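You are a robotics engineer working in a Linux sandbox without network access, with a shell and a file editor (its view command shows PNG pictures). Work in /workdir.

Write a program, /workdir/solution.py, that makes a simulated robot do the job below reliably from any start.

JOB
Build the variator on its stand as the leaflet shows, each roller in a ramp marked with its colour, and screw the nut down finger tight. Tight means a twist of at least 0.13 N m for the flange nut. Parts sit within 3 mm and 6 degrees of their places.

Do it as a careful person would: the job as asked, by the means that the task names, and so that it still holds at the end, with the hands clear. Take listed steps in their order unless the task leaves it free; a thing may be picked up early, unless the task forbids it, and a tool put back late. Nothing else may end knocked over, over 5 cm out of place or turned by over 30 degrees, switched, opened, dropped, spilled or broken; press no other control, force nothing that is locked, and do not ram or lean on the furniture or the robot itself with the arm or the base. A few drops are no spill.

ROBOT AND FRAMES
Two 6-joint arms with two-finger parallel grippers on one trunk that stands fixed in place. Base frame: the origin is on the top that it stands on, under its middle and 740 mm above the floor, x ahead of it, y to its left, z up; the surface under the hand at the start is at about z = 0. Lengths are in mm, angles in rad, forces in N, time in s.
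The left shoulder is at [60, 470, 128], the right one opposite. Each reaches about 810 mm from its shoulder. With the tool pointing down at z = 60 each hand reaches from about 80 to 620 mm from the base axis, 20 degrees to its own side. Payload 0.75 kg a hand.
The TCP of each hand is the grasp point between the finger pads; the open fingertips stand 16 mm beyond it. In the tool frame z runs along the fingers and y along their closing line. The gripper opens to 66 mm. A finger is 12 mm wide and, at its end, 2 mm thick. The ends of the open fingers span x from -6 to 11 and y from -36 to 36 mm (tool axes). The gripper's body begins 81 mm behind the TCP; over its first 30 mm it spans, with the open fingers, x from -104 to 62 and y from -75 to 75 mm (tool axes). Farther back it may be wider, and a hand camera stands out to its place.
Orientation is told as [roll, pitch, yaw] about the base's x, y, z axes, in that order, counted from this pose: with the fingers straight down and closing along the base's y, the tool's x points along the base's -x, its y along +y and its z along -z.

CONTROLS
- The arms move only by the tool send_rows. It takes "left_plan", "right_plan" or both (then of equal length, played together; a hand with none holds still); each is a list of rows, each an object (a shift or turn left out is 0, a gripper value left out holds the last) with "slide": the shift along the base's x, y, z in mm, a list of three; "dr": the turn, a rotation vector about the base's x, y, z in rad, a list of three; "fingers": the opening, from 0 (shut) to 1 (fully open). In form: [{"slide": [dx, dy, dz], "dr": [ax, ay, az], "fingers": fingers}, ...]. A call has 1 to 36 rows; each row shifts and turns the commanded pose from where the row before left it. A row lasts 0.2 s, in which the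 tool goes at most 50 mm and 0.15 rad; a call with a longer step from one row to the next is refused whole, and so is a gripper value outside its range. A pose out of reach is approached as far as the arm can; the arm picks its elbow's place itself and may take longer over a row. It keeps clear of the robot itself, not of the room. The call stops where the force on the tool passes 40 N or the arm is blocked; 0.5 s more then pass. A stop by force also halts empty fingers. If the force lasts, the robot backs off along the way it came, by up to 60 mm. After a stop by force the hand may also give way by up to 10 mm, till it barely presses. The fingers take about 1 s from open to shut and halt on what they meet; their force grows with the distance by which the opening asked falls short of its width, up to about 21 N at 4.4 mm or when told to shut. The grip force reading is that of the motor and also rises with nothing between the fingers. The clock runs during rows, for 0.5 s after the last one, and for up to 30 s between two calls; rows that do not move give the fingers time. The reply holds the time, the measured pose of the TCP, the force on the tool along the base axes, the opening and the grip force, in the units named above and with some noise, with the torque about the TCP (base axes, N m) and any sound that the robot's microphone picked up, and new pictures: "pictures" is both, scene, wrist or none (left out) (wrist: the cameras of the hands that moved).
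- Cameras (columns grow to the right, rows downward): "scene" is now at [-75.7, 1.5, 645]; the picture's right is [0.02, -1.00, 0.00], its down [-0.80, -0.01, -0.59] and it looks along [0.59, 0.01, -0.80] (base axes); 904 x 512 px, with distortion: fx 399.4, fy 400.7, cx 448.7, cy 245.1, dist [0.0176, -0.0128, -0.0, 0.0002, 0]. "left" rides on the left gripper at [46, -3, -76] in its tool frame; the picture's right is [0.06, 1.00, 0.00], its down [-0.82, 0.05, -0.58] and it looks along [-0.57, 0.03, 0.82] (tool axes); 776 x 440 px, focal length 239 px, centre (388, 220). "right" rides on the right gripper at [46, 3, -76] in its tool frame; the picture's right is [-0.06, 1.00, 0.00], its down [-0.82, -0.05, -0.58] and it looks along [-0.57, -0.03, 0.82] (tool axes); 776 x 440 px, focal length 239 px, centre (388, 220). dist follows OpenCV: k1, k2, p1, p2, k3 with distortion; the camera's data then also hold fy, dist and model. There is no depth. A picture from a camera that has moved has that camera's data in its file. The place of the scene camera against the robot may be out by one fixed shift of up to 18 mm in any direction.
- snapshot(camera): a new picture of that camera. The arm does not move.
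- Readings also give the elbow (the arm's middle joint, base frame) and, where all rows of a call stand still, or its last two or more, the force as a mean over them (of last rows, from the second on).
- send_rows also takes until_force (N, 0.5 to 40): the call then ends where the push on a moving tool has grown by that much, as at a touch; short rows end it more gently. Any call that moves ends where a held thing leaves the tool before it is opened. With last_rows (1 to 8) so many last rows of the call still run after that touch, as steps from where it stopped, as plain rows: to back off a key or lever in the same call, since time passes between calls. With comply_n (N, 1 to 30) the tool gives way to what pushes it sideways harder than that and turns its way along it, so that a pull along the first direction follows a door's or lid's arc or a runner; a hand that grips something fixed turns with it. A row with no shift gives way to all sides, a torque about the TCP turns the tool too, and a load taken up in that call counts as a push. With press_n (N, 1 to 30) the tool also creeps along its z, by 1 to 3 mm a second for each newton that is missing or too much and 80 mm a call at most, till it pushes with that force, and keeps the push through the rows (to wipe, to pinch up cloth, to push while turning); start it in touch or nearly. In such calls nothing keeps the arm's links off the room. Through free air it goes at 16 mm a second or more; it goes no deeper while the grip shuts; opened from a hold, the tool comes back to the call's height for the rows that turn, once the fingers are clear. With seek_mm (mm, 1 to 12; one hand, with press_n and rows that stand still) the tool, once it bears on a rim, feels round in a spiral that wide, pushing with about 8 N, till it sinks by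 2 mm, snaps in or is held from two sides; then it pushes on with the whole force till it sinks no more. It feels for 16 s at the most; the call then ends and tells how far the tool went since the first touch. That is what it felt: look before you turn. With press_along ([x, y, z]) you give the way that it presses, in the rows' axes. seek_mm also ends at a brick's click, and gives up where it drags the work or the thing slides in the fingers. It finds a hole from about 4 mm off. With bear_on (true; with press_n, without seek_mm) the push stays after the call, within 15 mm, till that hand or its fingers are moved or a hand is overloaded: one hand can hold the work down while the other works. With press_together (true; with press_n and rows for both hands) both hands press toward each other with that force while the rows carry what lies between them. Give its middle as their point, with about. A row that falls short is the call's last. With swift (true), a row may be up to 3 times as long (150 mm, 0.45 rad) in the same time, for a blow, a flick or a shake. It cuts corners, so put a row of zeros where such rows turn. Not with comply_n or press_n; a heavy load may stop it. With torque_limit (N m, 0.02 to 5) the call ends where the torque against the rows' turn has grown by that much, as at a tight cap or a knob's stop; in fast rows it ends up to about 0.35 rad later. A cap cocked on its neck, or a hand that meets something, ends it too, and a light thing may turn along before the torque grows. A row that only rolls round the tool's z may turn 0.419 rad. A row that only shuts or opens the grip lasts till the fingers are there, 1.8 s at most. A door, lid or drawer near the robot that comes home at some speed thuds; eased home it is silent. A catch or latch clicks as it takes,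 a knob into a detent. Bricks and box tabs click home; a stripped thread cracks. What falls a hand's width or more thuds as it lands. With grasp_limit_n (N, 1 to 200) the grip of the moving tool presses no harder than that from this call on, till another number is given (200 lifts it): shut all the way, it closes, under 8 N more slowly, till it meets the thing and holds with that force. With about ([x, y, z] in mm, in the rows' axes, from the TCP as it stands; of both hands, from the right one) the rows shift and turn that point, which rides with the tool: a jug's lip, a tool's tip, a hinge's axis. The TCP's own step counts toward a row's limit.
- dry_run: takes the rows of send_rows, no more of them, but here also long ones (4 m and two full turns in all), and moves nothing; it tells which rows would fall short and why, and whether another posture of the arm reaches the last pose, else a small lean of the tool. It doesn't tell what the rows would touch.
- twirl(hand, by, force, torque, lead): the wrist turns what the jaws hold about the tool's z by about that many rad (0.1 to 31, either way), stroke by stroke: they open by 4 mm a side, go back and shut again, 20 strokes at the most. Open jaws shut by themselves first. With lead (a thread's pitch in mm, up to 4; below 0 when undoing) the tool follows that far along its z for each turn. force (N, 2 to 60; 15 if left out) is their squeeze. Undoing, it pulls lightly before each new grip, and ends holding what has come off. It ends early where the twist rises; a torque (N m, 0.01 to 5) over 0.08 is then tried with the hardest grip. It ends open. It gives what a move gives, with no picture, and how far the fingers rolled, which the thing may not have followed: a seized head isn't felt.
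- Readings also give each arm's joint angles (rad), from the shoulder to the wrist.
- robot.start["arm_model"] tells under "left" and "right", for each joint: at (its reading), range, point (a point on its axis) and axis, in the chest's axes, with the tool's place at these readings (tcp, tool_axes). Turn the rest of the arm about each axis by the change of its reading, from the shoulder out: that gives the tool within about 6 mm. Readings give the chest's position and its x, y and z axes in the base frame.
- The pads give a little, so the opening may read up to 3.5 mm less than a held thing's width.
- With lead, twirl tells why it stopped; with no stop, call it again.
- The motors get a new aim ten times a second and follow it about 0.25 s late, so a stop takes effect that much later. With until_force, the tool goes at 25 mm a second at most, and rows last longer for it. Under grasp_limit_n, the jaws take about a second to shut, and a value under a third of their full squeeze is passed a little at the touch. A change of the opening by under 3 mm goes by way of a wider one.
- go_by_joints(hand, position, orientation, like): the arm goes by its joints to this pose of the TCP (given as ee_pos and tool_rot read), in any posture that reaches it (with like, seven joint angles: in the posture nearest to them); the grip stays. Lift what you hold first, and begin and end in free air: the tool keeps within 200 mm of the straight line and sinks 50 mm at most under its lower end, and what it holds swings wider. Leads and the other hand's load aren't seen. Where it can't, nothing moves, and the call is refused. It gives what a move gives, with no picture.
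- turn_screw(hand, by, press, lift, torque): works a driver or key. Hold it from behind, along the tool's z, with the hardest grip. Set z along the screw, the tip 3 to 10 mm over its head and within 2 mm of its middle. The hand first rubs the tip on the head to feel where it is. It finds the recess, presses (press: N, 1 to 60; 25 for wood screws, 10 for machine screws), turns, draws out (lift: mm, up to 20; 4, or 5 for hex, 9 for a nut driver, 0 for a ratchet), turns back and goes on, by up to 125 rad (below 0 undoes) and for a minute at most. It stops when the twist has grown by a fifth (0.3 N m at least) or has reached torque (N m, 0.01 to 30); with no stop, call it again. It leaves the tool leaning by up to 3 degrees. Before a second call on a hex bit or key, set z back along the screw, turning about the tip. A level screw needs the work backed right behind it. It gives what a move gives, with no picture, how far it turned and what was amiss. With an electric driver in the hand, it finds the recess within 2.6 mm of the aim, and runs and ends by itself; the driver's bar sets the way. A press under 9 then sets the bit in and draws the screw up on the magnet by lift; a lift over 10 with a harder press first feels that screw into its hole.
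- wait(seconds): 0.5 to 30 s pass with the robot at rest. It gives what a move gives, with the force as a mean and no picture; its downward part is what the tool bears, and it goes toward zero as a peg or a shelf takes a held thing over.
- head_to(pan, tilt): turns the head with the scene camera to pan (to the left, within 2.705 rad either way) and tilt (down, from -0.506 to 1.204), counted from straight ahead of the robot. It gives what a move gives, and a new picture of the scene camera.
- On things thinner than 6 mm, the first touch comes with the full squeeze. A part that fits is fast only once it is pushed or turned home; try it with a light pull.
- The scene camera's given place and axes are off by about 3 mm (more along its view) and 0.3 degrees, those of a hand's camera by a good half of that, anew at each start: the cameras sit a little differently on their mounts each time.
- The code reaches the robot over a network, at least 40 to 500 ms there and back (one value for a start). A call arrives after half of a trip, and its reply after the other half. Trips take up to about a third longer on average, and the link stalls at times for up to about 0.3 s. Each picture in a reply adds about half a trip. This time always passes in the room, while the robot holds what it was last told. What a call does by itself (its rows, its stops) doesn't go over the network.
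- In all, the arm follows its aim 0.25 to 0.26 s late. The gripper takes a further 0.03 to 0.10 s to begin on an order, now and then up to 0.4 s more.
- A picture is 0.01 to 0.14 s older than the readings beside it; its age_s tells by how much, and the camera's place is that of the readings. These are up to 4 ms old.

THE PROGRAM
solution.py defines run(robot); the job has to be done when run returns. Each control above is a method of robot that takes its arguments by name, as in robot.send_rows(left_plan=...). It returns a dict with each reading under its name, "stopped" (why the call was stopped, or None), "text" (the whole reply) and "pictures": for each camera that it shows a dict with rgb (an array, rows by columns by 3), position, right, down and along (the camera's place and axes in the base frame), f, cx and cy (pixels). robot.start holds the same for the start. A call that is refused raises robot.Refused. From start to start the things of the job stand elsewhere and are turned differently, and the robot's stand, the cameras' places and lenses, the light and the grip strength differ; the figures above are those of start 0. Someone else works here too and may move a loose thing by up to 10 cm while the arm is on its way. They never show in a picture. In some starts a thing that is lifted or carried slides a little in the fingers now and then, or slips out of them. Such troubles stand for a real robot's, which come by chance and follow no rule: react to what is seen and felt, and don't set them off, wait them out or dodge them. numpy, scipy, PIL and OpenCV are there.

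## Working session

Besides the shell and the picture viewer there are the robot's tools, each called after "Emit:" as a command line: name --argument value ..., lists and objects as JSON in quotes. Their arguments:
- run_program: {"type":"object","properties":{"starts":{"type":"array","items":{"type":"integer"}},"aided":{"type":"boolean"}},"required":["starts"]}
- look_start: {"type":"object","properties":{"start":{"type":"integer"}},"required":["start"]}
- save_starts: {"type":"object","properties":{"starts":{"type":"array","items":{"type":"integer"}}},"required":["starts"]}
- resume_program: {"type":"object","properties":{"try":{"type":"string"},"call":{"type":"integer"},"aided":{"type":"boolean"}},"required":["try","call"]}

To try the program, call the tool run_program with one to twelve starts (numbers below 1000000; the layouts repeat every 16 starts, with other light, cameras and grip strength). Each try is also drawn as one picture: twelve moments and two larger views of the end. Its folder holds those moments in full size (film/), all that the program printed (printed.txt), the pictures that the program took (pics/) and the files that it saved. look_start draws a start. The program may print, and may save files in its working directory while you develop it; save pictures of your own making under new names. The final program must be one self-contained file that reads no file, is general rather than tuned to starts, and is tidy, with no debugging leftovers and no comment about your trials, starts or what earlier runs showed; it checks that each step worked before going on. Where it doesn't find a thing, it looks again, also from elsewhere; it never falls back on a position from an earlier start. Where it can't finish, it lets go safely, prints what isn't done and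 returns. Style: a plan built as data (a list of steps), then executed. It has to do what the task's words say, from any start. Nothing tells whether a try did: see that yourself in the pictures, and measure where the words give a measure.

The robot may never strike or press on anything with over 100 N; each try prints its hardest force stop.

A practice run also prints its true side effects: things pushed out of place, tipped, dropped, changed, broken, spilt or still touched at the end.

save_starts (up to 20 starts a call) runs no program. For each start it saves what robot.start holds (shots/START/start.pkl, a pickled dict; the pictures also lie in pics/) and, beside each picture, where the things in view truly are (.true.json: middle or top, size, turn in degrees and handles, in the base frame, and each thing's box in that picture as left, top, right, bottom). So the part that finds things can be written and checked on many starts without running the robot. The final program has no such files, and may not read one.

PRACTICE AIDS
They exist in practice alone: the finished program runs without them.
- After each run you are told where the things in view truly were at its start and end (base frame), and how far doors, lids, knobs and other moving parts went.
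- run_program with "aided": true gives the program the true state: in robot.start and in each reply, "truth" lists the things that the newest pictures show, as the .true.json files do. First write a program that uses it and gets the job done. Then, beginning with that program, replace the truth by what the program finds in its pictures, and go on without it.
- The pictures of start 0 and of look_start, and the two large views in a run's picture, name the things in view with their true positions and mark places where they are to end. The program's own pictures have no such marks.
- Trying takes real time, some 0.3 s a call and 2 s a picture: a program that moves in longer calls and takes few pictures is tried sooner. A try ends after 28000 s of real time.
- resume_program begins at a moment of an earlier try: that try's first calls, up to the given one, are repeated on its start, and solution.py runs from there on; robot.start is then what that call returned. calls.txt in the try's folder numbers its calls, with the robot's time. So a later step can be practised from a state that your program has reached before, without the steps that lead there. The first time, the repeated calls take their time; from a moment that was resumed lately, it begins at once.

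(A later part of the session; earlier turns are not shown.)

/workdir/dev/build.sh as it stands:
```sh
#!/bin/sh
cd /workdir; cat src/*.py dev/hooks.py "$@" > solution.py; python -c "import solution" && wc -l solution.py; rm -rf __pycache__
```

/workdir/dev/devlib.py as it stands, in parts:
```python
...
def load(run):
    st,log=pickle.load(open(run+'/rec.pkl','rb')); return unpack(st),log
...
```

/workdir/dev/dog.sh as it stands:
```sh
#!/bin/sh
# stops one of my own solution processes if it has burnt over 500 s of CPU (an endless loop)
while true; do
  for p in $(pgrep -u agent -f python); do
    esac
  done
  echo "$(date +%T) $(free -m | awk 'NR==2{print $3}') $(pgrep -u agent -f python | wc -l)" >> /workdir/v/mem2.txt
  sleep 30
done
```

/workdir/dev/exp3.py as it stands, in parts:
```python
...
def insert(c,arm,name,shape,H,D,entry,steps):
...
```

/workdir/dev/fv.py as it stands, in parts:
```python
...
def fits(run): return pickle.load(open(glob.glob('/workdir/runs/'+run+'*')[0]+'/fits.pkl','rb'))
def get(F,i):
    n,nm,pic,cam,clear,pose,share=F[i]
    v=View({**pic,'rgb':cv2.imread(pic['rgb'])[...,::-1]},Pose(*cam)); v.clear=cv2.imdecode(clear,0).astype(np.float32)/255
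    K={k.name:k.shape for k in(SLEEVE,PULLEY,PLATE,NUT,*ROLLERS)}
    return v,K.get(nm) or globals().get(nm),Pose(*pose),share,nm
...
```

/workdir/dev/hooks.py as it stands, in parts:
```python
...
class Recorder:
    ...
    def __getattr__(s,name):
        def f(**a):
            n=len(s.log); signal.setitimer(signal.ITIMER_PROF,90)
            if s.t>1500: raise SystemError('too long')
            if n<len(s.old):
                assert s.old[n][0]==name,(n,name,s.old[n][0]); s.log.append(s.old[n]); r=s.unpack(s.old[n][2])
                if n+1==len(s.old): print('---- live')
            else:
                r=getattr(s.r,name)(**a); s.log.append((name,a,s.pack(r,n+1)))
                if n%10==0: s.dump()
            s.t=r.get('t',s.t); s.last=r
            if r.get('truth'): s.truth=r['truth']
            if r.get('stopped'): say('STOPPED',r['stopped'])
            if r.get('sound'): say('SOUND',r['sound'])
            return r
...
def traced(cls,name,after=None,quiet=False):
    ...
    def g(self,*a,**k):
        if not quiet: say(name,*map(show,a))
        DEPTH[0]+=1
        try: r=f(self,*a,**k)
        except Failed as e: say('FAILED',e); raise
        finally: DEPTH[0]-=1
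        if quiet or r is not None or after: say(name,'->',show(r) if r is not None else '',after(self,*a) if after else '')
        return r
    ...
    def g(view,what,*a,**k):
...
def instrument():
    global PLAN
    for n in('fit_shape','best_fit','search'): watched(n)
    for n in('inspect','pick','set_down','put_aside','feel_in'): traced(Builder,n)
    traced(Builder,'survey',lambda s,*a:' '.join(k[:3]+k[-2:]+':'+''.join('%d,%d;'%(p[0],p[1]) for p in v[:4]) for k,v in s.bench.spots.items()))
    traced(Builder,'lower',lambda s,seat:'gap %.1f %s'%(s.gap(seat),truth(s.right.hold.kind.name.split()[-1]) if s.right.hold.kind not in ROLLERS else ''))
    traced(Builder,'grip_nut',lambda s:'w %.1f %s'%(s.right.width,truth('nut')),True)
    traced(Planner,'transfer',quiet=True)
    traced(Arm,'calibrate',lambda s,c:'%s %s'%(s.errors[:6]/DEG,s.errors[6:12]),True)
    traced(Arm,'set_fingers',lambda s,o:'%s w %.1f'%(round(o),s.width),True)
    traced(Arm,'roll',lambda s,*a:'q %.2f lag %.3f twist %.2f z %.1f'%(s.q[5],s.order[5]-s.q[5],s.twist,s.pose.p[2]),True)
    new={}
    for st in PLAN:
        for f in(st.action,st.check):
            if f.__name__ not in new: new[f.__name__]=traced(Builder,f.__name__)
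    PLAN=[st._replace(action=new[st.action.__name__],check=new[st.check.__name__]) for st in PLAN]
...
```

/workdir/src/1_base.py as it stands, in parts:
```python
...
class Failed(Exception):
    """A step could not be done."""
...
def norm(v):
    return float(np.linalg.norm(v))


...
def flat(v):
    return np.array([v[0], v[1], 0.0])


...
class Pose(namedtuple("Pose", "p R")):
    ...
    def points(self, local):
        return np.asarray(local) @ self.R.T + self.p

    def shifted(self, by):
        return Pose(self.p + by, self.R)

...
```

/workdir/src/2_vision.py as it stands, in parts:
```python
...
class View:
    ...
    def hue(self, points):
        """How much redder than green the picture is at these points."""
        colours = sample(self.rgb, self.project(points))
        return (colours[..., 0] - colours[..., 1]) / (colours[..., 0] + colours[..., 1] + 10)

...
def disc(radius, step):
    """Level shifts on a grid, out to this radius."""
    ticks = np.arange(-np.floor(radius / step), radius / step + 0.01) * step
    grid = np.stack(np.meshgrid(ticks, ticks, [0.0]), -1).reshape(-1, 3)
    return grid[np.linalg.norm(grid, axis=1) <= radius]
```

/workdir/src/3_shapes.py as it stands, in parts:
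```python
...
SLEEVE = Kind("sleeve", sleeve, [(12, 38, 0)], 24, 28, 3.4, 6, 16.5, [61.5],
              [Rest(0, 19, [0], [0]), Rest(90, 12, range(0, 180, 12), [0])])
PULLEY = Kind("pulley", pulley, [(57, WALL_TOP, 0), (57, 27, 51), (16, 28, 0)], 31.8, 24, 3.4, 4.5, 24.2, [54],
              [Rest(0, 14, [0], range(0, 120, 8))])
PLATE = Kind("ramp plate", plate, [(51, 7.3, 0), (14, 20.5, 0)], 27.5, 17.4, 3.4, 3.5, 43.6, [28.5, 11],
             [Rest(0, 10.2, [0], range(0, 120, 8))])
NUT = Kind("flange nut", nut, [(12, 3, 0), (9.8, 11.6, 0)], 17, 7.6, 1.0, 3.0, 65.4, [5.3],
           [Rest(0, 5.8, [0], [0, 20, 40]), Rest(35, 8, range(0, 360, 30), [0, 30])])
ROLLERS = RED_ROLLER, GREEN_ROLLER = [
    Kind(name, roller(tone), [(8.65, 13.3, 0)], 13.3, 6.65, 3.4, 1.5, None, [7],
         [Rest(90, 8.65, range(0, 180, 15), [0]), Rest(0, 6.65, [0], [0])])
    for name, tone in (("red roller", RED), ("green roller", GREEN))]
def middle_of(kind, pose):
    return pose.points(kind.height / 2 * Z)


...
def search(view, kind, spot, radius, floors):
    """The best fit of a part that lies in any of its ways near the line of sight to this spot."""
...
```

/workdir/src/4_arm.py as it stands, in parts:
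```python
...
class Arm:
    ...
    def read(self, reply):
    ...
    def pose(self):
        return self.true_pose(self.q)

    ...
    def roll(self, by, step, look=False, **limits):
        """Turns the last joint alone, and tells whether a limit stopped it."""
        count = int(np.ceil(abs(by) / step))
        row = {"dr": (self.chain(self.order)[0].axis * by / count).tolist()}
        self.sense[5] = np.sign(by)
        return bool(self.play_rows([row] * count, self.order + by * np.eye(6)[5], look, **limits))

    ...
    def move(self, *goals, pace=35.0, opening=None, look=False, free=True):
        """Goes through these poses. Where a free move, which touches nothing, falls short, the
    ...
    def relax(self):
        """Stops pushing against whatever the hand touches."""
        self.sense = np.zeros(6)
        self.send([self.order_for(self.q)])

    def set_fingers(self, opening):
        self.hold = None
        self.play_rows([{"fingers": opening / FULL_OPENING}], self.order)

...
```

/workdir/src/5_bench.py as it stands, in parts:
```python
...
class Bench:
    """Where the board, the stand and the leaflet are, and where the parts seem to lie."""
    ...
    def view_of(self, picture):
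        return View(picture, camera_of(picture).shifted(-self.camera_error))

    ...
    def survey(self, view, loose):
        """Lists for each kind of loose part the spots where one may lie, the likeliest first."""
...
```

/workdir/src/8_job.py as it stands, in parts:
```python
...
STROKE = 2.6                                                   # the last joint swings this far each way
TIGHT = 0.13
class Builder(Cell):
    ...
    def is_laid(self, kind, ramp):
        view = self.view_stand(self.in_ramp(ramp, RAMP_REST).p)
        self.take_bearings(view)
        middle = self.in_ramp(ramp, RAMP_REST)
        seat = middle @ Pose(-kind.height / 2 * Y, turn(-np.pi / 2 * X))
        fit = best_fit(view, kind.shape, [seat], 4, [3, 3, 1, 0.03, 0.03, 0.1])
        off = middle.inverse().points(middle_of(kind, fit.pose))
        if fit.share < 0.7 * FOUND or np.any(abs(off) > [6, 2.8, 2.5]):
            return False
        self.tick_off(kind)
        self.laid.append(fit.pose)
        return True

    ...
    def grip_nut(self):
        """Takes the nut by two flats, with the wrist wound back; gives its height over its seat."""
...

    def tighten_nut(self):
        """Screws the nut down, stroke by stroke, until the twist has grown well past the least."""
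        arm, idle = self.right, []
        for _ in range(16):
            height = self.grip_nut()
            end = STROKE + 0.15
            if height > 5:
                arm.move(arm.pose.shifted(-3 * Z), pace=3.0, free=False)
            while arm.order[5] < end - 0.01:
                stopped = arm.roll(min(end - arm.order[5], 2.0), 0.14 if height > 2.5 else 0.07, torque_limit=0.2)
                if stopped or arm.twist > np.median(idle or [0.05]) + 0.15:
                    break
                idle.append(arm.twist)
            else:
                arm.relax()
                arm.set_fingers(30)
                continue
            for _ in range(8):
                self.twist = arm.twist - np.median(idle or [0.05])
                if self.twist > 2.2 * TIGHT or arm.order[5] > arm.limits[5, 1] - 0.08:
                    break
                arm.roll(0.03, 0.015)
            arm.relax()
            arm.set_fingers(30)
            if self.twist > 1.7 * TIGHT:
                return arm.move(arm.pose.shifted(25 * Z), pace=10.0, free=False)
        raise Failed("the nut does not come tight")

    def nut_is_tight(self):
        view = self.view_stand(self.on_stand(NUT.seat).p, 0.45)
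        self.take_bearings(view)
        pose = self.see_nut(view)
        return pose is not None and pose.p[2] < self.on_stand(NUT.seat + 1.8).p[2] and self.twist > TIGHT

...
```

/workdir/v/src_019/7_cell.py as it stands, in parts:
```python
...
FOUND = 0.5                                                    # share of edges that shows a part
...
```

```bash
cd /workdir; setsid nohup sh dev/dog.sh >/dev/null 2>&1 < /dev/null & 
cd /workdir; python - <<'E'
import re
s=open('dev/hooks.py').read()
s=s.replace("lambda s,seat:'gap","lambda s,seat,end:'gap")
s=s.replace("for n in('inspect','pick','set_down','put_aside','feel_in')","for n in('inspect','pick','set_down','put_aside','feel_in','line_up')")
s=s.replace("""    traced(Arm,'roll',lambda s,*a:'q %.2f lag %.3f twist %.2f z %.1f'%(s.q[5],s.order[5]-s.q[5],s.twist,s.pose.p[2]),True)
""","""    traced(Arm,'roll',lambda s,*a:'q %.2f lag %.3f twist %.2f z %.1f'%(s.q[5],s.order[5]-s.q[5],s.twist,s.pose.p[2]),True)
    traced(Arm,'settle',lambda s,g,*a:'%s'%(g.p-s.pose.p),True)
""")
s=s.replace("s.t>1500","s.t>1800")
open('dev/hooks.py','w').write(s)
E
dev/build.sh; cat dev/fv.py; grep -n "is_laid" -A3 runs/019_start3/out.txt | head -40; ls runs | tail -30; df -h /workdir | tail -1
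```

```text
1838 solution.py
# view recorded fits: python dev/fv.py run idx...
import sys; sys.path.insert(0,'dev')
from devlib import *
def fits(run): return pickle.load(open(glob.glob('/workdir/runs/'+run+'*')[0]+'/fits.pkl','rb'))
def get(F,i):
    n,nm,pic,cam,clear,pose,share=F[i]
    v=View({**pic,'rgb':cv2.imread(pic['rgb'])[...,::-1]},Pose(*cam)); v.clear=cv2.imdecode(clear,0).astype(np.float32)/255
    K={k.name:k.shape for k in(SLEEVE,PULLEY,PLATE,NUT,*ROLLERS)}
    return v,K.get(nm) or globals().get(nm),Pose(*pose),share,nm
if __name__=='__main__':
    ims=[]
    for a in sys.argv[1:]:
        if '_' in a: F=fits(a); continue
        v,sh,P,share,nm=get(F,int(a.rstrip('f')))
        ims.append(overlay(v,[(sh,P)],size=int(os.environ.get('S',300)),box=(0,0,776,440) if a.endswith('f') else None,text='%s %s %.2f'%(a,nm,share)))
    save(ims,int(os.environ.get('C',5)))
88: 250 108  is_laid red roller 0
89- 252 109    #40 pulley fit[284.4 -56.3  33.8]<t0 y30> sh0.84 n331 d [-0.3  0.1  0.1]
90- 252 109    #41 red roller fit[310.8 -47.8  50.4]<t90 y119> sh0.57 n42 d [-0.8  0.3  0.2]
91: 252 109  is_laid -> True 
92- 252 109  lay_roller red roller 2
93- 252 109    inspect red roller [ 230.1 -254.2   18.6]
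94- 255 110      #42 red roller fit[ 235.4 -260.3   18.9]<t90 y89> sh0.86 n44 d [ 5.3 -6.1  0.2]
--
109: 300 131  is_laid red roller 2
110- 302 132    #50 pulley fit[283.6 -57.3  33.5]<t0 y29> sh0.85 n338 d [-0.8  0.2 -0.1]
111- 302 132    #51 red roller fit[263.5 -37.2  49.9]<t90 y-122> sh0.69 n42 d [0.1 0.2 0. ]
112: 302 132  is_laid -> True 
113- 302 132  lay_roller red roller 4
114- 302 132    inspect red roller [ 285.3 -315.3   18.6]
115- 307 133      #52 red roller fit[ 290.6 -321.7   18.7]<t90 y88> sh0.86 n44 d [ 5.3 -6.3  0.1]
--
134: 406 179  is_laid red roller 4
135- 408 180    #61 pulley fit[284.6 -55.3  33.8]<t0 y30> sh0.72 n377 d [-0.1  0.7 -0. ]
136- 408 180    #62 red roller fit[278.3 -83.6  50.4]<t90 y0> sh0.83 n42 d [ 0.5 -0.8  0.2]
137: 408 180  is_laid -> True 
138- 408 180  lay_roller green roller 1
139- 408 180    inspect green roller [ 232.1 -317.3   18.6]
140- 411 181      #63 green roller fit[ 235.8 -322.    19.2]<t90 y90> sh0.77 n44 d [ 3.7 -4.7  0.6]
--
153: 449 199  is_laid green roller 1
154- 451 200    #70 pulley fit[284.4 -55.3  33.7]<t0 y29> sh0.80 n332 d [-0.1  0.1  0.3]
155- 451 200    #71 green roller fit[291.  -29.8  50.1]<t90 y179> sh0.50 n42 d [-0.3 -2.   0.1]
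156: 451 200  is_laid -> True 
157- 451 200  lay_roller green roller 3
158- 451 200    inspect green roller [ 234.  -193.1   18.6]
159- 454 201      #72 green roller fit[ 235.5 -198.4   18.7]<t90 y88> sh0.89 n44 d [ 1.4 -5.3  0.1]
--
171: 489 219  is_laid green roller 3
172- 491 220    #78 pulley fit[285.  -55.4  33.4]<t0 y29> sh0.69 n378 d [ 0.2  0.1 -0.1]
173- 491 220    #79 green roller fit[257.1 -62.8  49.8]<t90 y-62> sh0.71 n42 d [-0.7  0.3  0. ]
174: 491 220  is_laid -> True 
175- 491 220  lay_roller green roller 5
176- 491 220    inspect green roller [ 289.3 -256.2   18.6]
177- 494 221      #80 green roller fit[ 290.7 -259.8   18.7]<t90 y90> sh0.84 n44 d [ 1.5 -3.6  0.1]
--
006_start12
006_start2
006_start5
007_start14
008_start14
009_start14
010_start14
011_start4
012_start4
013_start4
014_start4
015_start4
016_start4
017_start4
018_start12
018_start2
018_start3
018_start7
019_start0
019_start11
019_start13
019_start14
019_start21
019_start25
019_start3
019_start7
020_start11
020_start3
021_start0
021_start10
/dev/vda        252G  3.2G   79G   4% /
```

```bash
cd /workdir; cat > dev/hue.py <<'E'
import sys; sys.path.insert(0,'dev')
from fv import *
import re
for d in sorted(glob.glob('runs/019_*')):
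    try: F=fits(d[5:]+'') if False else pickle.load(open(d+'/fits.pkl','rb'))
    except Exception: continue
    L=open(d+'/out.txt').read().split('\n'); o=''
    for i,l in enumerate(L):
        if 'is_laid ->' in l:
            n=int(re.search(r'#(\d+)',L[i-1]).group(1)); v,sh,P,share,nm=get(F,n)
            K=ROLLERS[nm[0]=='g']; m=middle_of(K,P)
            h=v.hue(m+disc(4,1)); 
            # an empty ramp's place: opposite colour neighbours
            o+=' %s%.2f/%.2f(%.2f)'%(nm[0],np.median(h),np.percentile(h*(1 if nm[0]=='r' else -1),20),share)
    print(d[5:],o)
E
python dev/hue.py
```

```text
019_start0 
019_start11  r0.36/0.35(0.83) r0.35/0.34(0.74) r0.36/0.35(0.90) g-0.28/0.25(0.57) g-0.27/0.26(0.69) g-0.29/0.26(0.69)
019_start13  r0.42/0.40(0.76) r0.40/0.36(0.86) r0.39/0.37(0.88) g-0.21/0.19(0.38) g-0.27/0.26(0.55) g-0.23/0.22(0.55)
019_start14  r0.39/0.37(0.57) r0.40/0.37(0.95) r0.41/0.38(0.79) g-0.22/0.17(0.50) g-0.17/0.16(0.57) g-0.20/0.19(0.40)
019_start21  r0.37/0.35(0.57) r0.42/0.38(1.00) r0.46/0.44(0.86) g-0.27/0.22(0.57) g-0.19/0.15(0.71) g-0.26/0.23(0.50)
019_start25  r0.41/0.37(0.57) r0.40/0.36(0.81) r0.42/0.39(0.81) g-0.28/0.26(0.50) g-0.24/0.22(0.60) g-0.26/0.23(0.55)
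019_start3  r0.40/0.39(0.57) r0.37/0.37(0.69) r0.37/0.37(0.83) g-0.30/0.25(0.50) g-0.26/0.24(0.71) g-0.25/0.24(0.48)
019_start7  r0.36/0.33(0.43) r0.38/0.35(0.50) r0.43/0.41(0.86) g-0.29/0.24(0.57) g-0.23/0.19(0.74) g-0.25/0.25(0.52)
```

```bash
cd /workdir; for r in 13 14 7; do grep -B1 "is_laid ->" runs/019_start$r/out.txt | grep -o "#[0-9]*" | tr '\n' ' '; echo; done; A=$(grep -B1 "is_laid ->" runs/019_start13/out.txt | grep -o "#[0-9]*" | tr -d '#' | tail -3| tr '\n' ' '); B=$(grep -B1 "is_laid ->" runs/019_start14/out.txt | grep -o "#[0-9]*" | tr -d '#' | tail -3| tr '\n' ' '); C2=$(grep -B1 "is_laid ->" runs/019_start7/out.txt | grep -o "#[0-9]*" | tr -d '#' | head -2| tr '\n' ' '); C=4 S=300 python dev/fv.py 019_start13 $A 019_start14 $B 019_start7 $C2
```

```text
#40 #48 #57 #66 #74 #84 
#41 #50 #58 #67 #75 #83 
#62 #70 #78 #88 #100 #109 
```

View /workdir/v/a.png

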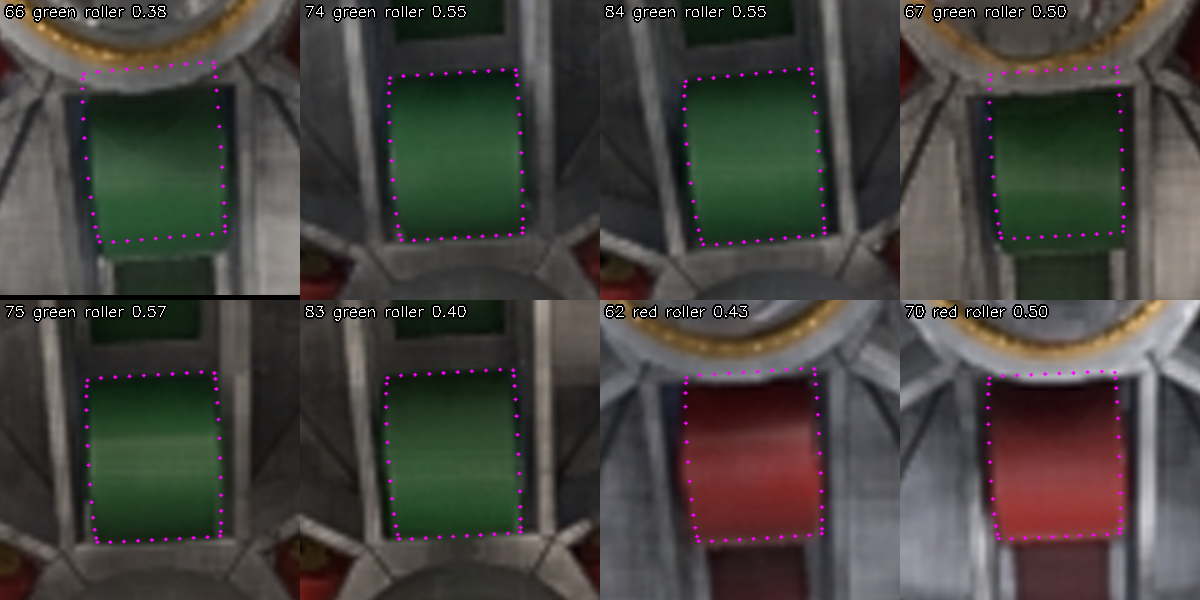

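```bash
cd /workdir; python - <<'E'
s=open('src/8_job.py').read()
s=s.replace("""        if fit.share < 0.7 * FOUND or np.any(abs(off) > [6, 2.8, 2.5]):
            return False
""","""        hue = view.hue(middle.points(disc(3.5, 1) + 5 * Z)) * (1 if kind is RED_ROLLER else -1)
        if np.percentile(hue, 25) < 0.08 or fit.share < 0.5 * FOUND or np.any(abs(off) > [6, 3.5, 2.5]):
            return False
""")
old=s[s.index("    def tighten_nut"):s.index("    def nut_is_tight")]
new='''    def stroke(self, step, idle):
        """Turns the held nut until the wrist is at its end or the twist rises; tells whether it rose.
        idle collects the twist that is read while the nut runs freely."""
        arm, end = self.right, STROKE + 0.15
        for _ in range(int(np.ceil((end - arm.order[5]) / 2.0))):
            if arm.roll(min(end - arm.order[5], 2.0), step, torque_limit=0.2) or arm.twist > np.median(idle) + 0.15:
                return True
            idle.append(arm.twist)
        return False

    def snug(self, idle):
        """Twists the seated nut a little at a time, until it takes well over what is asked."""
        arm = self.right
        for _ in range(8):
            self.twist = arm.twist - np.median(idle)
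            if self.twist > 2.2 * TIGHT or arm.order[5] > arm.limits[5, 1] - 0.08:
                break
            arm.roll(0.03, 0.015)

    def tighten_nut(self):
        """Screws the nut down stroke by stroke; where it binds above its seat, it is first undone a little."""
        arm, idle, self.twist = self.right, [0.05], 0.0
        for _ in range(16):
            height = self.grip_nut()
            if height > 5:
                arm.move(arm.pose.shifted(-3 * Z), pace=3.0, free=False)
            if self.stroke(0.14 if height > 2.5 else 0.07, idle):
                if height > 4.5:
                    arm.roll(max(-2.0, -STROKE - 0.2 - arm.order[5]), 0.14)
                else:
                    self.snug(idle)
            arm.relax()
            arm.set_fingers(30)
            if self.twist > 1.7 * TIGHT:
                return arm.move(arm.pose.shifted(25 * Z), pace=10.0, free=False)
        raise Failed("the nut does not come tight")

'''
s=s.replace(old,new)
open('src/8_job.py','w').write(s)
s=open('src/4_arm.py').read()
s=s.replace("count = int(np.ceil(abs(by) / step))","count = max(int(np.ceil(abs(by) / step)), 1)")
open('src/4_arm.py','w').write(s)
E
cat > dev/sv2.py <<'E'
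# offline: survey on the parked scene pictures of recorded runs, and Bench on the saved starts
import sys,time; sys.path.insert(0,'dev')
from devlib import *
def pic(p): return {**p,'rgb':cv2.imread(p['rgb'])[...,::-1].copy()}
np.set_printoptions(precision=0)
for d in sys.argv[1:]:
    st,log=pickle.load(open(glob.glob('runs/'+d)[0]+'/rec.pkl','rb'))
    r=next((r for n,a,r in log if n=='head_to'),None)
    if r is None: continue
    t0=time.time(); p=pic(r['pictures']['scene']); b=Bench(p); v=b.view_of(p); loose=[SLEEVE,PULLEY,PLATE,NUT]+3*ROLLERS; b.survey(v,loose)
    T={t['name']:np.array(t['centre']) for t in r['truth']}; off=flat(b.stand.p-T['variator stand'])
    o=''
    for k,n in (('sleeve','steel sleeve'),('pulley','variator pulley'),('ramp plate',)*2,('flange nut',)*2):
        o+=' %s %s'%(k[-5:],'%.0f'%norm(flat(b.spots[k][0]-off-T[n])) if n in T else '?')
    print(d,'%.1fs'%(time.time()-t0),off[:2],o,[len(b.spots[k.name]) for k in ROLLERS])
E
python dev/sv2.py 019_start3 019_start7 019_start11 019_start13 019_start14 019_start21 019_start25; dev/build.sh
```

```text
019_start3 4.5s [-11.   4.]  leeve 1 ulley 8 plate 0 e nut 19 [3, 3]
1848 solution.pyTraceback (most recent call last):
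  File "/workdir/dev/sv2.py", line 11, in <module>
    T={t['name']:np.array(t['centre']) for t in r['truth']}; off=flat(b.stand.p-T['variator stand'])
                                                                                ~^^^^^^^^^^^^^^^^^^
KeyError: 'variator stand'
```

```bash
cd /workdir; sed -i "s/T={t\['name'\]:np.array(t\['centre'\]) for t in r\['truth'\]}/T={t['name']:np.array(t['centre']) for q in [x[2] for x in log[:12][::-1]]+[r] for t in q.get('truth') or []}/" dev/sv2.py; python dev/sv2.py 019_start3 019_start7 019_start11 019_start13 019_start14 019_start21 019_start25
```

```text
019_start3 4.3s [-11.   4.]  leeve 1 ulley 8 plate 0 e nut 19 [3, 3]
019_start7 5.2s [-2.  8.]  leeve 1 ulley 1 plate 1 e nut 1 [3, 4]
019_start11 4.8s [-9. -3.]  leeve 2 ulley 2 plate 0 e nut 3 [3, 3]
019_start13 4.7s [14.  4.]  leeve 1 ulley 2 plate 5 e nut 3 [3, 3]
019_start14 4.5s [10. -4.]  leeve 0 ulley 8 plate 1 e nut 5 [3, 3]
019_start21 5.2s [2. 8.]  leeve 1 ulley 1 plate 8 e nut 1 [3, 3]
019_start25 5.7s [-2. -3.]  leeve 39 ulley 2 plate 1 e nut 2 [3, 3]
```

```bash
cd /workdir; head -24 runs/019_start25/out.txt | cut -c1-220
```

```text
   0   0  get_ready
   0   0    survey
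   5   3    survey ->  sleve:484,141;399,-87;440,137;216,-219; puley:339,244;304,227; ramte:152,-173;251,-343; flaut:400,-79;484,139;241,-235;447,137; reder:239,-261;294,-200;294,-324; greer:243,-326;298,-263;241,-200;
  13   4    #0 bare_stand fit[296.4 -55.5  10.5]<t1 y-2> sh1.00 n187 d [ 3.4  8.  10.5]
  13   4    #1 bare_stand fit[296.4 -55.5  10.5]<t1 y-2> sh0.99 n187 d [0. 0. 0.]
  13   4    calibrate ->  [-0.1  0.   0.1  0.4  1.  -1.8] [ 1.7 -3.7 -0.   0.  -0.   0. ]
  17   5    #2 bare_stand fit[292.9 -62.5  10.1]<t0 y-0> sh0.97 n183 d [-0.2  1.  10.1]
  17   5    #3 bare_stand fit[292.9 -62.5  10.1]<t0 y-0> sh0.97 n183 d [ 0.  0. -0.]
  17   5    calibrate ->  [-0.3  0.1  0.1  0.3  0.8 -2. ] [ 0.1 -3.2  0.5  0.2  0.2 -0.2]
  23   6    #4 bare_stand fit[293.5 -63.6   9.9]<t0 y0> sh0.90 n183 d [ 0.5 -0.1  9.9]
  23   6    #5 bare_stand fit[293.5 -63.6   9.9]<t0 y-0> sh0.90 n183 d [-0.  0.  0.]
  23   6    calibrate ->  [-0.3  0.1  0.1  0.3  0.8 -2.1] [-0.2 -2.7  0.6  0.3  0.1 -0.3]
  23   6  is_ready
  23   6  is_ready -> True 
  23   6  mount sleeve
  23   6    inspect sleeve [484.7 141.4  22.3]
  32   8      #6 bare_stand fit[303.7 -54.4  -3.9]<t4 y-1> sh0.64 n183 d [10.6  9.1 -3.9]
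  32   8      #7 bare_stand fit[303.6 -54.4  -3.9]<t4 y-1> sh0.63 n183 d [-0. -0. -0.]
  32   8      calibrate ->  [-0.2 -0.4 -0.4  3.6 -1.4  0.4] [-1.  10.4  1.2  0.  -0.  -0.1]
  36   9      #8 bare_stand fit[293.2 -60.9  14.9]<t1 y-0> sh0.96 n184 d [ 0.2  2.6 14.9]
  36   9      #9 bare_stand fit[293.2 -60.9  14.9]<t1 y-0> sh0.96 n184 d [-0.  0.  0.]
  36   9      calibrate ->  [-2.5 -0.1 -0.7  4.7 -1.  -2. ] [-13.9   1.3   0.5   0.1  -3.6  -0.3]
  39  10      #10 bare_stand fit[292.8 -61.7  11.4]<t0 y-0> sh0.92 n181 d [-0.2  1.8 11.4]
  39  10      #11 bare_stand fit[292.8 -61.7  11.4]<t0 y-0> sh0.91 n181 d [-0. -0.  0.]
```

Emit:
run_program --starts '[32,33,34,36,38,40,42,44]' --aided true

```text
start 32: the program ran to its end; ended at 705 s after 409 calls; force stops 0; side effects: none; picture: runs/022_start32/film.png
truly, at the start (base frame, mm): steel sleeve middle [178.0, 3.0, 12.0], turned 92.0 degrees; variator pulley middle [315.0, 184.0, 24.0], turned 58.0 degrees; red roller middle [301.0, -195.0, 19.0], turned 0.0 degrees; green roller middle [246.0, -195.0, 19.0], turned 0.0 degrees; red roller middle [246.0, -257.0, 19.0], turned 0.0 degrees; green roller middle [301.0, -257.0, 19.0], turned 0.0 degrees; red roller middle [301.0, -319.0, 19.0], turned 0.0 degrees; green roller middle [246.0, -319.0, 19.0], turned 0.0 degrees; ramp plate middle [437.0, -162.0, 21.0], turned -18.0 degrees; flange nut middle [197.0, -181.0, 6.0], turned -90.0 degrees; brown shorts middle [365.0, 567.0, 38.0], its own corners (two of the hem, then the upper outer ends) [[376.0, 612.0, 5.0], [246.0, 603.0, 5.0], [247.0, 498.0, 10.0], [395.0, 473.0, 6.0]], the middle of its top edge [290.0, 546.0, 5.0], 18% lying open; small yellow tub middle [345.0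, 560.0, 43.0], turned -90.0 degrees; variator stand middle [295.0, -60.0, 49.0], turned -90.0 degrees; variator parts board middle [340.0, -60.0, 7.0], turned -90.0 degrees
truly, at the end (base frame, mm): variator pulley middle [295.0, -62.0, 49.0], turned 151.0 degrees; ramp plate middle [294.0, -62.0, 65.0], turned 30.0 degrees; flange nut middle [295.0, -62.0, 82.0], turned -47.0 degrees; brown shorts middle [365.0, 567.0, 38.0], its own corners (two of the hem, then the upper outer ends) [[376.0, 612.0, 5.0], [246.0, 603.0, 5.0], [247.0, 498.0, 10.0], [395.0, 473.0, 6.0]], the middle of its top edge [290.0, 546.0, 5.0], 18% lying open; small yellow tub middle [345.0, 560.0, 43.0], turned -90.0 degrees; red t-shirt middle [344.0, -784.0, 53.0], its own corners (two of the hem, then the upper outer ends) [[334.0, -719.0, 6.0], [308.0, -731.0, 5.0], [345.0, -698.0, 5.0], [237.0, -763.0, 58.0]], the middle of its top edge [307.0, -817.0, 107.0], 11% lying open; large white tub middle [235.0, -790.0, 43.0], turned -90.0 degrees; green t-shirt middle [106.0, -783.0, 53.0], its own corners (two of the hem, then the upper outer ends) [[171.0, -774.0, 6.0], [160.0, -748.0, 5.0], [192.0, -785.0, 5.0], [127.0, -676.0, 58.0]], the middle of its top edge [73.0, -746.0, 107.0], 11% lying open; variator stand middle [295.0, -62.0, 49.0], turned -91.0 degrees

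start 33: the program ran to its end; ended at 807 s after 403 calls; force stops 0; side effects: none; picture: runs/022_start33/film.png
truly, at the start (base frame, mm): steel sleeve middle [369.0, 253.0, 29.0], turned 144.0 degrees; variator pulley middle [310.0, 105.0, 24.0], turned 23.0 degrees; red roller middle [301.0, -195.0, 19.0], turned 0.0 degrees; green roller middle [246.0, -195.0, 19.0], turned 0.0 degrees; red roller middle [246.0, -257.0, 19.0], turned 0.0 degrees; green roller middle [301.0, -257.0, 19.0], turned 0.0 degrees; red roller middle [301.0, -319.0, 19.0], turned 0.0 degrees; green roller middle [246.0, -319.0, 19.0], turned 0.0 degrees; ramp plate middle [427.0, -363.0, 21.0], turned -37.0 degrees; flange nut middle [447.0, -106.0, 16.0], turned -48.0 degrees; brown shorts middle [366.0, 566.0, 38.0], its own corners (two of the hem, then the upper outer ends) [[376.0, 612.0, 5.0], [246.0, 603.0, 5.0], [248.0, 498.0, 10.0], [396.0, 473.0, 6.0]], the middle of its top edge [290.0, 546.0, 5.0], 18% lying open; small yellow tub middle [345.0, 560.0, 43.0], turned -90.0 degrees; variator stand middle [295.0, -60.0, 49.0], turned -90.0 degrees; variator parts board middle [340.0, -60.0, 7.0], turned -90.0 degrees
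truly, at the end (base frame, mm): steel sleeve middle [297.0, -52.0, 45.0], turned 74.0 degrees; variator pulley middle [296.0, -52.0, 49.0], turned 29.0 degrees; green roller middle [297.0, -24.0, 50.0], turned 89.0 degrees; ramp plate middle [296.0, -52.0, 65.0], turned 28.0 degrees; flange nut middle [296.0, -52.0, 82.0], turned -111.0 degrees; brown shorts middle [366.0, 566.0, 38.0], its own corners (two of the hem, then the upper outer ends) [[376.0, 612.0, 5.0], [246.0, 603.0, 5.0], [248.0, 498.0, 10.0], [396.0, 473.0, 6.0]], the middle of its top edge [290.0, 546.0, 5.0], 18% lying open; small yellow tub middle [345.0, 560.0, 43.0], turned -90.0 degrees; red t-shirt middle [343.0, -784.0, 53.0], its own corners (two of the hem, then the upper outer ends) [[334.0, -719.0, 6.0], [308.0, -731.0, 5.0], [345.0, -698.0, 5.0], [237.0, -763.0, 58.0]], the middle of its top edge [306.0, -817.0, 107.0], 11% lying open; large white tub middle [235.0, -790.0, 43.0], turned -90.0 degrees

start 34: the program ran to its end; ended at 1361 s after 682 calls; force stops 0; side effects: none; picture: runs/022_start34/film.png
truly, at the start (base frame, mm): steel sleeve middle [382.0, -94.0, 29.0], turned 41.0 degrees; variator pulley middle [401.0, 145.0, 24.0], turned -172.0 degrees; red roller middle [301.0, -195.0, 19.0], turned 0.0 degrees; green roller middle [246.0, -195.0, 19.0], turned 0.0 degrees; red roller middle [246.0, -257.0, 19.0], turned 0.0 degrees; green roller middle [301.0, -257.0, 19.0], turned 0.0 degrees; red roller middle [301.0, -319.0, 19.0], turned 0.0 degrees; green roller middle [246.0, -319.0, 19.0], turned 0.0 degrees; ramp plate middle [403.0, -306.0, 21.0], turned -54.0 degrees; flange nut middle [138.0, -128.0, 6.0], turned 4.0 degrees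; brown shorts middle [365.0, 567.0, 38.0], its own corners (two of the hem, then the upper outer ends) [[376.0, 612.0, 5.0], [246.0, 603.0, 5.0], [247.0, 498.0, 10.0], [395.0, 473.0, 6.0]], the middle of its top edge [290.0, 546.0, 5.0], 18% lying open; small yellow tub middle [345.0, 560.0, 43.0], turned -90.0 degrees; red t-shirt middle [344.0, -784.0, 53.0], its own corners (two of the hem, then the upper outer ends) [[334.0, -719.0, 6.0], [308.0, -731.0, 5.0], [345.0, -698.0, 5.0], [237.0, -763.0, 58.0]], the middle of its top edge [307.0, -817.0, 107.0], 11% lying open
truly, at the end (base frame, mm): steel sleeve middle [297.0, -64.0, 45.0], turned 44.0 degrees; variator pulley middle [297.0, -65.0, 49.0], turned 144.0 degrees; red roller middle [294.0, -93.0, 50.0], turned 84.0 degrees; green roller middle [300.0, -37.0, 50.0], turned -96.0 degrees; red roller middle [322.0, -53.0, 50.0], turned 24.0 degrees; green roller middle [271.0, -76.0, 50.0], turned 21.0 degrees; red roller middle [275.0, -48.0, 50.0], turned 144.0 degrees; green roller middle [301.0, -22.0, 61.0], turned 100.0 degrees; ramp plate middle [404.0, -307.0, 21.0], turned -54.0 degrees; flange nut middle [138.0, -128.0, 6.0], turned 4.0 degrees; brown shorts middle [365.0, 567.0, 38.0], its own corners (two of the hem, then the upper outer ends) [[376.0, 612.0, 5.0], [246.0, 603.0, 5.0], [247.0, 498.0, 10.0], [395.0, 473.0, 6.0]], the middle of its top edge [290.0, 546.0, 5.0], 18% lying open; small yellow tub middle [345.0, 560.0, 43.0], turned -90.0 degrees; red t-shirt middle [344.0, -784.0, 53.0], its own corners (two of the hem, then the upper outer ends) [[334.0, -719.0, 6.0], [308.0, -731.0, 5.0], [345.0, -698.0, 5.0], [237.0, -763.0, 58.0]], the middle of its top edge [307.0, -817.0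, 107.0], 11% lying open; large white tub middle [235.0, -790.0, 43.0], turned -90.0 degrees; green t-shirt middle [106.0, -783.0, 53.0], its own corners (two of the hem, then the upper outer ends) [[171.0, -774.0, 6.0], [160.0, -748.0, 5.0], [192.0, -785.0, 5.0], [127.0, -676.0, 58.0]], the middle of its top edge [73.0, -746.0, 107.0], 11% lying open; variator stand middle [297.0, -64.0, 49.0], turned -90.0 degrees

start 36: the program ran to its end; ended at 637 s after 359 calls; force stops 0; side effects: none; picture: runs/022_start36/film.png
truly, at the start (base frame, mm): steel sleeve middle [430.0, -119.0, 29.0], turned -103.0 degrees; variator pulley middle [166.0, -74.0, 15.0], turned -97.0 degrees; red roller middle [301.0, -195.0, 19.0], turned 0.0 degrees; green roller middle [246.0, -195.0, 19.0], turned 0.0 degrees; red roller middle [246.0, -257.0, 19.0], turned 0.0 degrees; green roller middle [301.0, -257.0, 19.0], turned 0.0 degrees; red roller middle [301.0, -319.0, 19.0], turned 0.0 degrees; green roller middle [246.0, -319.0, 19.0], turned 0.0 degrees; ramp plate middle [408.0, -344.0, 21.0], turned 124.0 degrees; flange nut middle [258.0, 107.0, 16.0], turned -50.0 degrees; brown shorts middle [365.0, 567.0, 38.0], its own corners (two of the hem, then the upper outer ends) [[376.0, 612.0, 5.0], [246.0, 603.0, 5.0], [247.0, 498.0, 10.0], [395.0, 473.0, 6.0]], the middle of its top edge [290.0, 546.0, 5.0], 18% lying open; small yellow tub middle [345.0, 560.0, 43.0], turned -90.0 degrees; variator stand middle [295.0, -60.0, 49.0], turned -90.0 degrees; variator parts board middle [340.0, -60.0, 7.0], turned -90.0 degrees; variator leaflet middle [609.0, -136.0, 133.0], turned -90.0 degrees
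truly, at the end (base frame, mm): variator pulley middle [295.0, -63.0, 49.0], turned -88.0 degrees; ramp plate middle [294.0, -63.0, 65.0], turned 151.0 degrees; flange nut middle [294.0, -63.0, 82.0], turned -115.0 degrees; brown shorts middle [365.0, 567.0, 38.0], its own corners (two of the hem, then the upper outer ends) [[376.0, 612.0, 5.0], [246.0, 603.0, 5.0], [247.0, 498.0, 10.0], [395.0, 473.0, 6.0]], the middle of its top edge [290.0, 546.0, 5.0], 18% lying open; small yellow tub middle [345.0, 560.0, 43.0], turned -90.0 degrees; red t-shirt middle [344.0, -784.0, 53.0], its own corners (two of the hem, then the upper outer ends) [[334.0, -719.0, 6.0], [308.0, -731.0, 5.0], [345.0, -698.0, 5.0], [237.0, -763.0, 58.0]], the middle of its top edge [307.0, -817.0, 107.0], 11% lying open; large white tub middle [235.0, -790.0, 43.0], turned -90.0 degrees; green t-shirt middle [106.0, -783.0, 53.0], its own corners (two of the hem, then the upper outer ends) [[171.0, -774.0, 6.0], [160.0, -748.0, 5.0], [192.0, -785.0, 5.0], [127.0, -676.0, 58.0]], the middle of its top edge [73.0, -746.0, 107.0], 11% lying open; variator stand middle [294.0, -63.0, 49.0], turned -91.0 degrees; variator leaflet middle [609.0, -136.0, 133.0], turned -90.0 degrees; variator parts board middle [341.0, -59.0, 7.0], turned -90.0 degrees

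start 38: the program ran to its end; ended at 703 s after 355 calls; force stops 0; side effects: none; picture: runs/022_start38/film.png
truly, at the start (base frame, mm): steel sleeve middle [439.0, 91.0, 29.0], turned 66.0 degrees; variator pulley middle [239.0, 160.0, 24.0], turned 160.0 degrees; red roller middle [301.0, -195.0, 19.0], turned 0.0 degrees; green roller middle [246.0, -195.0, 19.0], turned 0.0 degrees; red roller middle [246.0, -257.0, 19.0], turned 0.0 degrees; green roller middle [301.0, -257.0, 19.0], turned 0.0 degrees; red roller middle [301.0, -319.0, 19.0], turned 0.0 degrees; green roller middle [246.0, -319.0, 19.0], turned 0.0 degrees; ramp plate middle [402.0, -270.0, 21.0], turned -90.0 degrees; flange nut middle [439.0, -183.0, 16.0], turned -19.0 degrees; brown shorts middle [366.0, 566.0, 38.0], its own corners (two of the hem, then the upper outer ends) [[376.0, 612.0, 5.0], [246.0, 603.0, 5.0], [248.0, 498.0, 10.0], [396.0, 473.0, 6.0]], the middle of its top edge [290.0, 546.0, 5.0], 18% lying open; small yellow tub middle [345.0, 560.0, 43.0], turned -90.0 degrees; variator stand middle [295.0, -60.0, 49.0], turned -90.0 degrees; variator parts board middle [340.0, -60.0, 7.0], turned -90.0 degrees
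truly, at the end (base frame, mm): variator pulley middle [295.0, -60.0, 49.0], turned -89.0 degrees; ramp plate middle [295.0, -60.0, 65.0], turned -89.0 degrees; flange nut middle [295.0, -59.0, 82.0], turned -46.0 degrees; brown shorts middle [366.0, 566.0, 38.0], its own corners (two of the hem, then the upper outer ends) [[376.0, 612.0, 5.0], [246.0, 603.0, 5.0], [248.0, 498.0, 10.0], [396.0, 473.0, 6.0]], the middle of its top edge [290.0, 546.0, 5.0], 18% lying open; small yellow tub middle [345.0, 560.0, 43.0], turned -90.0 degrees; red t-shirt middle [343.0, -784.0, 53.0], its own corners (two of the hem, then the upper outer ends) [[334.0, -719.0, 6.0], [308.0, -731.0, 5.0], [345.0, -698.0, 5.0], [237.0, -763.0, 58.0]], the middle of its top edge [306.0, -817.0, 107.0], 11% lying open; large white tub middle [235.0, -790.0, 43.0], turned -90.0 degrees; variator stand middle [295.0, -59.0, 49.0], turned -90.0 degrees; variator parts board middle [340.0, -59.0, 7.0], turned -90.0 degrees

start 40: the program ran to its end; ended at 725 s after 411 calls; force stops 0; side effects: none; picture: runs/022_start40/film.png
truly, at the start (base frame, mm): steel sleeve middle [231.0, 81.0, 29.0], turned 16.0 degrees; variator pulley middle [419.0, 201.0, 24.0], turned -171.0 degrees; red roller middle [301.0, -195.0, 19.0], turned 0.0 degrees; green roller middle [246.0, -195.0, 19.0], turned 0.0 degrees; red roller middle [246.0, -257.0, 19.0], turned 0.0 degrees; green roller middle [301.0, -257.0, 19.0], turned 0.0 degrees; red roller middle [301.0, -319.0, 19.0], turned 0.0 degrees; green roller middle [246.0, -319.0, 19.0], turned 0.0 degrees; ramp plate middle [436.0, -316.0, 21.0], turned -158.0 degrees; flange nut middle [166.0, -196.0, 6.0], turned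 -143.0 degrees; brown shorts middle [365.0, 567.0, 38.0], its own corners (two of the hem, then the upper outer ends) [[376.0, 612.0, 5.0], [246.0, 603.0, 5.0], [247.0, 498.0, 10.0], [395.0, 473.0, 6.0]], the middle of its top edge [290.0, 546.0, 5.0], 18% lying open; small yellow tub middle [345.0, 560.0, 43.0], turned -90.0 degrees
truly, at the end (base frame, mm): steel sleeve middle [294.0, -61.0, 45.0], turned -17.0 degrees; variator pulley middle [294.0, -61.0, 49.0], turned 149.0 degrees; green roller middle [294.0, -33.0, 50.0], turned 89.0 degrees; ramp plate middle [294.0, -61.0, 65.0], turned -92.0 degrees; flange nut middle [294.0, -61.0, 82.0], turned -170.0 degrees; brown shorts middle [365.0, 567.0, 38.0], its own corners (two of the hem, then the upper outer ends) [[376.0, 612.0, 5.0], [246.0, 603.0, 5.0], [247.0, 498.0, 10.0], [395.0, 473.0, 6.0]], the middle of its top edge [290.0, 546.0, 5.0], 18% lying open; small yellow tub middle [345.0, 560.0, 43.0], turned -90.0 degrees; red t-shirt middle [344.0, -784.0, 53.0], its own corners (two of the hem, then the upper outer ends) [[334.0, -719.0, 6.0], [308.0, -731.0, 5.0], [345.0, -698.0, 5.0], [237.0, -763.0, 58.0]], the middle of its top edge [307.0, -817.0, 107.0], 11% lying open; large white tub middle [235.0, -790.0, 43.0], turned -90.0 degrees; green t-shirt middle [106.0, -783.0, 53.0], its own corners (two of the hem, then the upper outer ends) [[171.0, -774.0, 6.0], [160.0, -748.0, 5.0], [192.0, -785.0, 5.0], [127.0, -676.0, 58.0]], the middle of its top edge [73.0, -746.0, 107.0], 11% lying open

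start 42: the program ran to its end; ended at 641 s after 359 calls; force stops 0; side effects: none; picture: runs/022_start42/film.png
truly, at the start (base frame, mm): steel sleeve middle [437.0, 133.0, 29.0], turned -86.0 degrees; variator pulley middle [318.0, 121.0, 24.0], turned -136.0 degrees; red roller middle [301.0, -195.0, 19.0], turned 0.0 degrees; green roller middle [246.0, -195.0, 19.0], turned 0.0 degrees; red roller middle [246.0, -257.0, 19.0], turned 0.0 degrees; green roller middle [301.0, -257.0, 19.0], turned 0.0 degrees; red roller middle [301.0, -319.0, 19.0], turned 0.0 degrees; green roller middle [246.0, -319.0, 19.0], turned 0.0 degrees; ramp plate middle [423.0, -71.0, 21.0], turned -168.0 degrees; flange nut middle [175.0, -109.0, 6.0], turned 10.0 degrees; brown shorts middle [366.0, 566.0, 38.0], its own corners (two of the hem, then the upper outer ends) [[376.0, 612.0, 5.0], [246.0, 603.0, 5.0], [248.0, 498.0, 10.0], [396.0, 473.0, 6.0]], the middle of its top edge [290.0, 546.0, 5.0], 18% lying open; small yellow tub middle [345.0, 560.0, 43.0], turned -90.0 degrees; variator stand middle [295.0, -60.0, 49.0], turned -90.0 degrees; variator parts board middle [340.0, -60.0, 7.0], turned -90.0 degrees
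truly, at the end (base frame, mm): variator pulley middle [296.0, -58.0, 49.0], turned 154.0 degrees; green roller middle [273.0, -74.0, 50.0], turned 34.0 degrees; red roller middle [271.0, -46.0, 50.0], turned -26.0 degrees; red roller middle [319.0, -42.0, 50.0], turned 34.0 degrees; green roller middle [294.0, -30.0, 50.0], turned 94.0 degrees; ramp plate middle [296.0, -57.0, 65.0], turned 154.0 degrees; flange nut middle [297.0, -57.0, 82.0], turned -45.0 degrees; brown shorts middle [366.0, 566.0, 38.0], its own corners (two of the hem, then the upper outer ends) [[376.0, 612.0, 5.0], [246.0, 603.0, 5.0], [248.0, 498.0, 10.0], [396.0, 473.0, 6.0]], the middle of its top edge [290.0, 546.0, 5.0], 18% lying open; small yellow tub middle [345.0, 560.0, 43.0], turned -90.0 degrees; red t-shirt middle [343.0, -784.0, 53.0], its own corners (two of the hem, then the upper outer ends) [[334.0, -719.0, 6.0], [308.0, -731.0, 5.0], [345.0, -698.0, 5.0], [237.0, -763.0, 58.0]], the middle of its top edge [306.0, -817.0, 107.0], 11% lying open; large white tub middle [235.0, -790.0, 43.0], turned -90.0 degrees; green t-shirt middle [105.0, -783.0, 53.0], its own corners (two of the hem, then the upper outer ends) [[171.0, -774.0, 6.0], [159.0, -748.0, 5.0], [192.0, -785.0, 5.0], [127.0, -677.0, 58.0]], the middle of its top edge [73.0, -746.0, 107.0], 11% lying open

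start 44: the program ran to its end; ended at 610 s after 344 calls; force stops 0; side effects: none; picture: runs/022_start44/film.png
truly, at the start (base frame, mm): steel sleeve middle [434.0, 17.0, 29.0], turned -40.0 degrees; variator pulley middle [256.0, 134.0, 24.0], turned 91.0 degrees; red roller middle [301.0, -195.0, 19.0], turned 0.0 degrees; green roller middle [246.0, -195.0, 19.0], turned 0.0 degrees; red roller middle [246.0, -257.0, 19.0], turned 0.0 degrees; green roller middle [301.0, -257.0, 19.0], turned 0.0 degrees; red roller middle [301.0, -319.0, 19.0], turned 0.0 degrees; green roller middle [246.0, -319.0, 19.0], turned 0.0 degrees; ramp plate middle [426.0, -126.0, 21.0], turned 73.0 degrees; flange nut middle [158.0, -211.0, 6.0], turned -16.0 degrees; variator stand middle [295.0, -60.0, 49.0], turned -90.0 degrees; variator parts board middle [340.0, -60.0, 7.0], turned -90.0 degrees; variator leaflet middle [615.0, -32.0, 133.0], turned -88.0 degrees; red t-shirt middle [343.0, -784.0, 53.0], its own corners (two of the hem, then the upper outer ends) [[334.0, -719.0, 6.0], [308.0, -731.0, 5.0], [345.0, -698.0, 5.0], [237.0, -763.0, 58.0]], the middle of its top edge [306.0, -817.0, 107.0], 11% lying open
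truly, at the end (base frame, mm): variator pulley middle [296.0, -58.0, 49.0], turned 35.0 degrees; green roller middle [321.0, -70.0, 50.0], turned -25.0 degrees; red roller middle [270.0, -47.0, 50.0], turned -25.0 degrees; red roller middle [298.0, -86.0, 50.0], turned 95.0 degrees; green roller middle [273.0, -74.0, 50.0], turned 35.0 degrees; ramp plate middle [296.0, -58.0, 65.0], turned 34.0 degrees; flange nut middle [296.0, -58.0, 82.0], turned -43.0 degrees; brown shorts middle [366.0, 566.0, 38.0], its own corners (two of the hem, then the upper outer ends) [[376.0, 612.0, 5.0], [246.0, 603.0, 5.0], [248.0, 498.0, 10.0], [396.0, 473.0, 6.0]], the middle of its top edge [290.0, 546.0, 5.0], 18% lying open; small yellow tub middle [345.0, 560.0, 43.0], turned -90.0 degrees; red t-shirt middle [343.0, -784.0, 53.0], its own corners (two of the hem, then the upper outer ends) [[334.0, -719.0, 6.0], [308.0, -731.0, 5.0], [345.0, -698.0, 5.0], [237.0, -763.0, 58.0]], the middle of its top edge [306.0, -817.0, 107.0], 11% lying open; large white tub middle [235.0, -790.0, 43.0], turned -90.0 degrees; green t-shirt middle [105.0, -783.0, 53.0], its own corners (two of the hem, then the upper outer ends) [[171.0, -774.0, 6.0], [159.0, -748.0, 5.0], [192.0, -785.0, 5.0], [127.0, -677.0, 58.0]], the middle of its top edge [73.0, -746.0, 107.0], 11% lying open
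```

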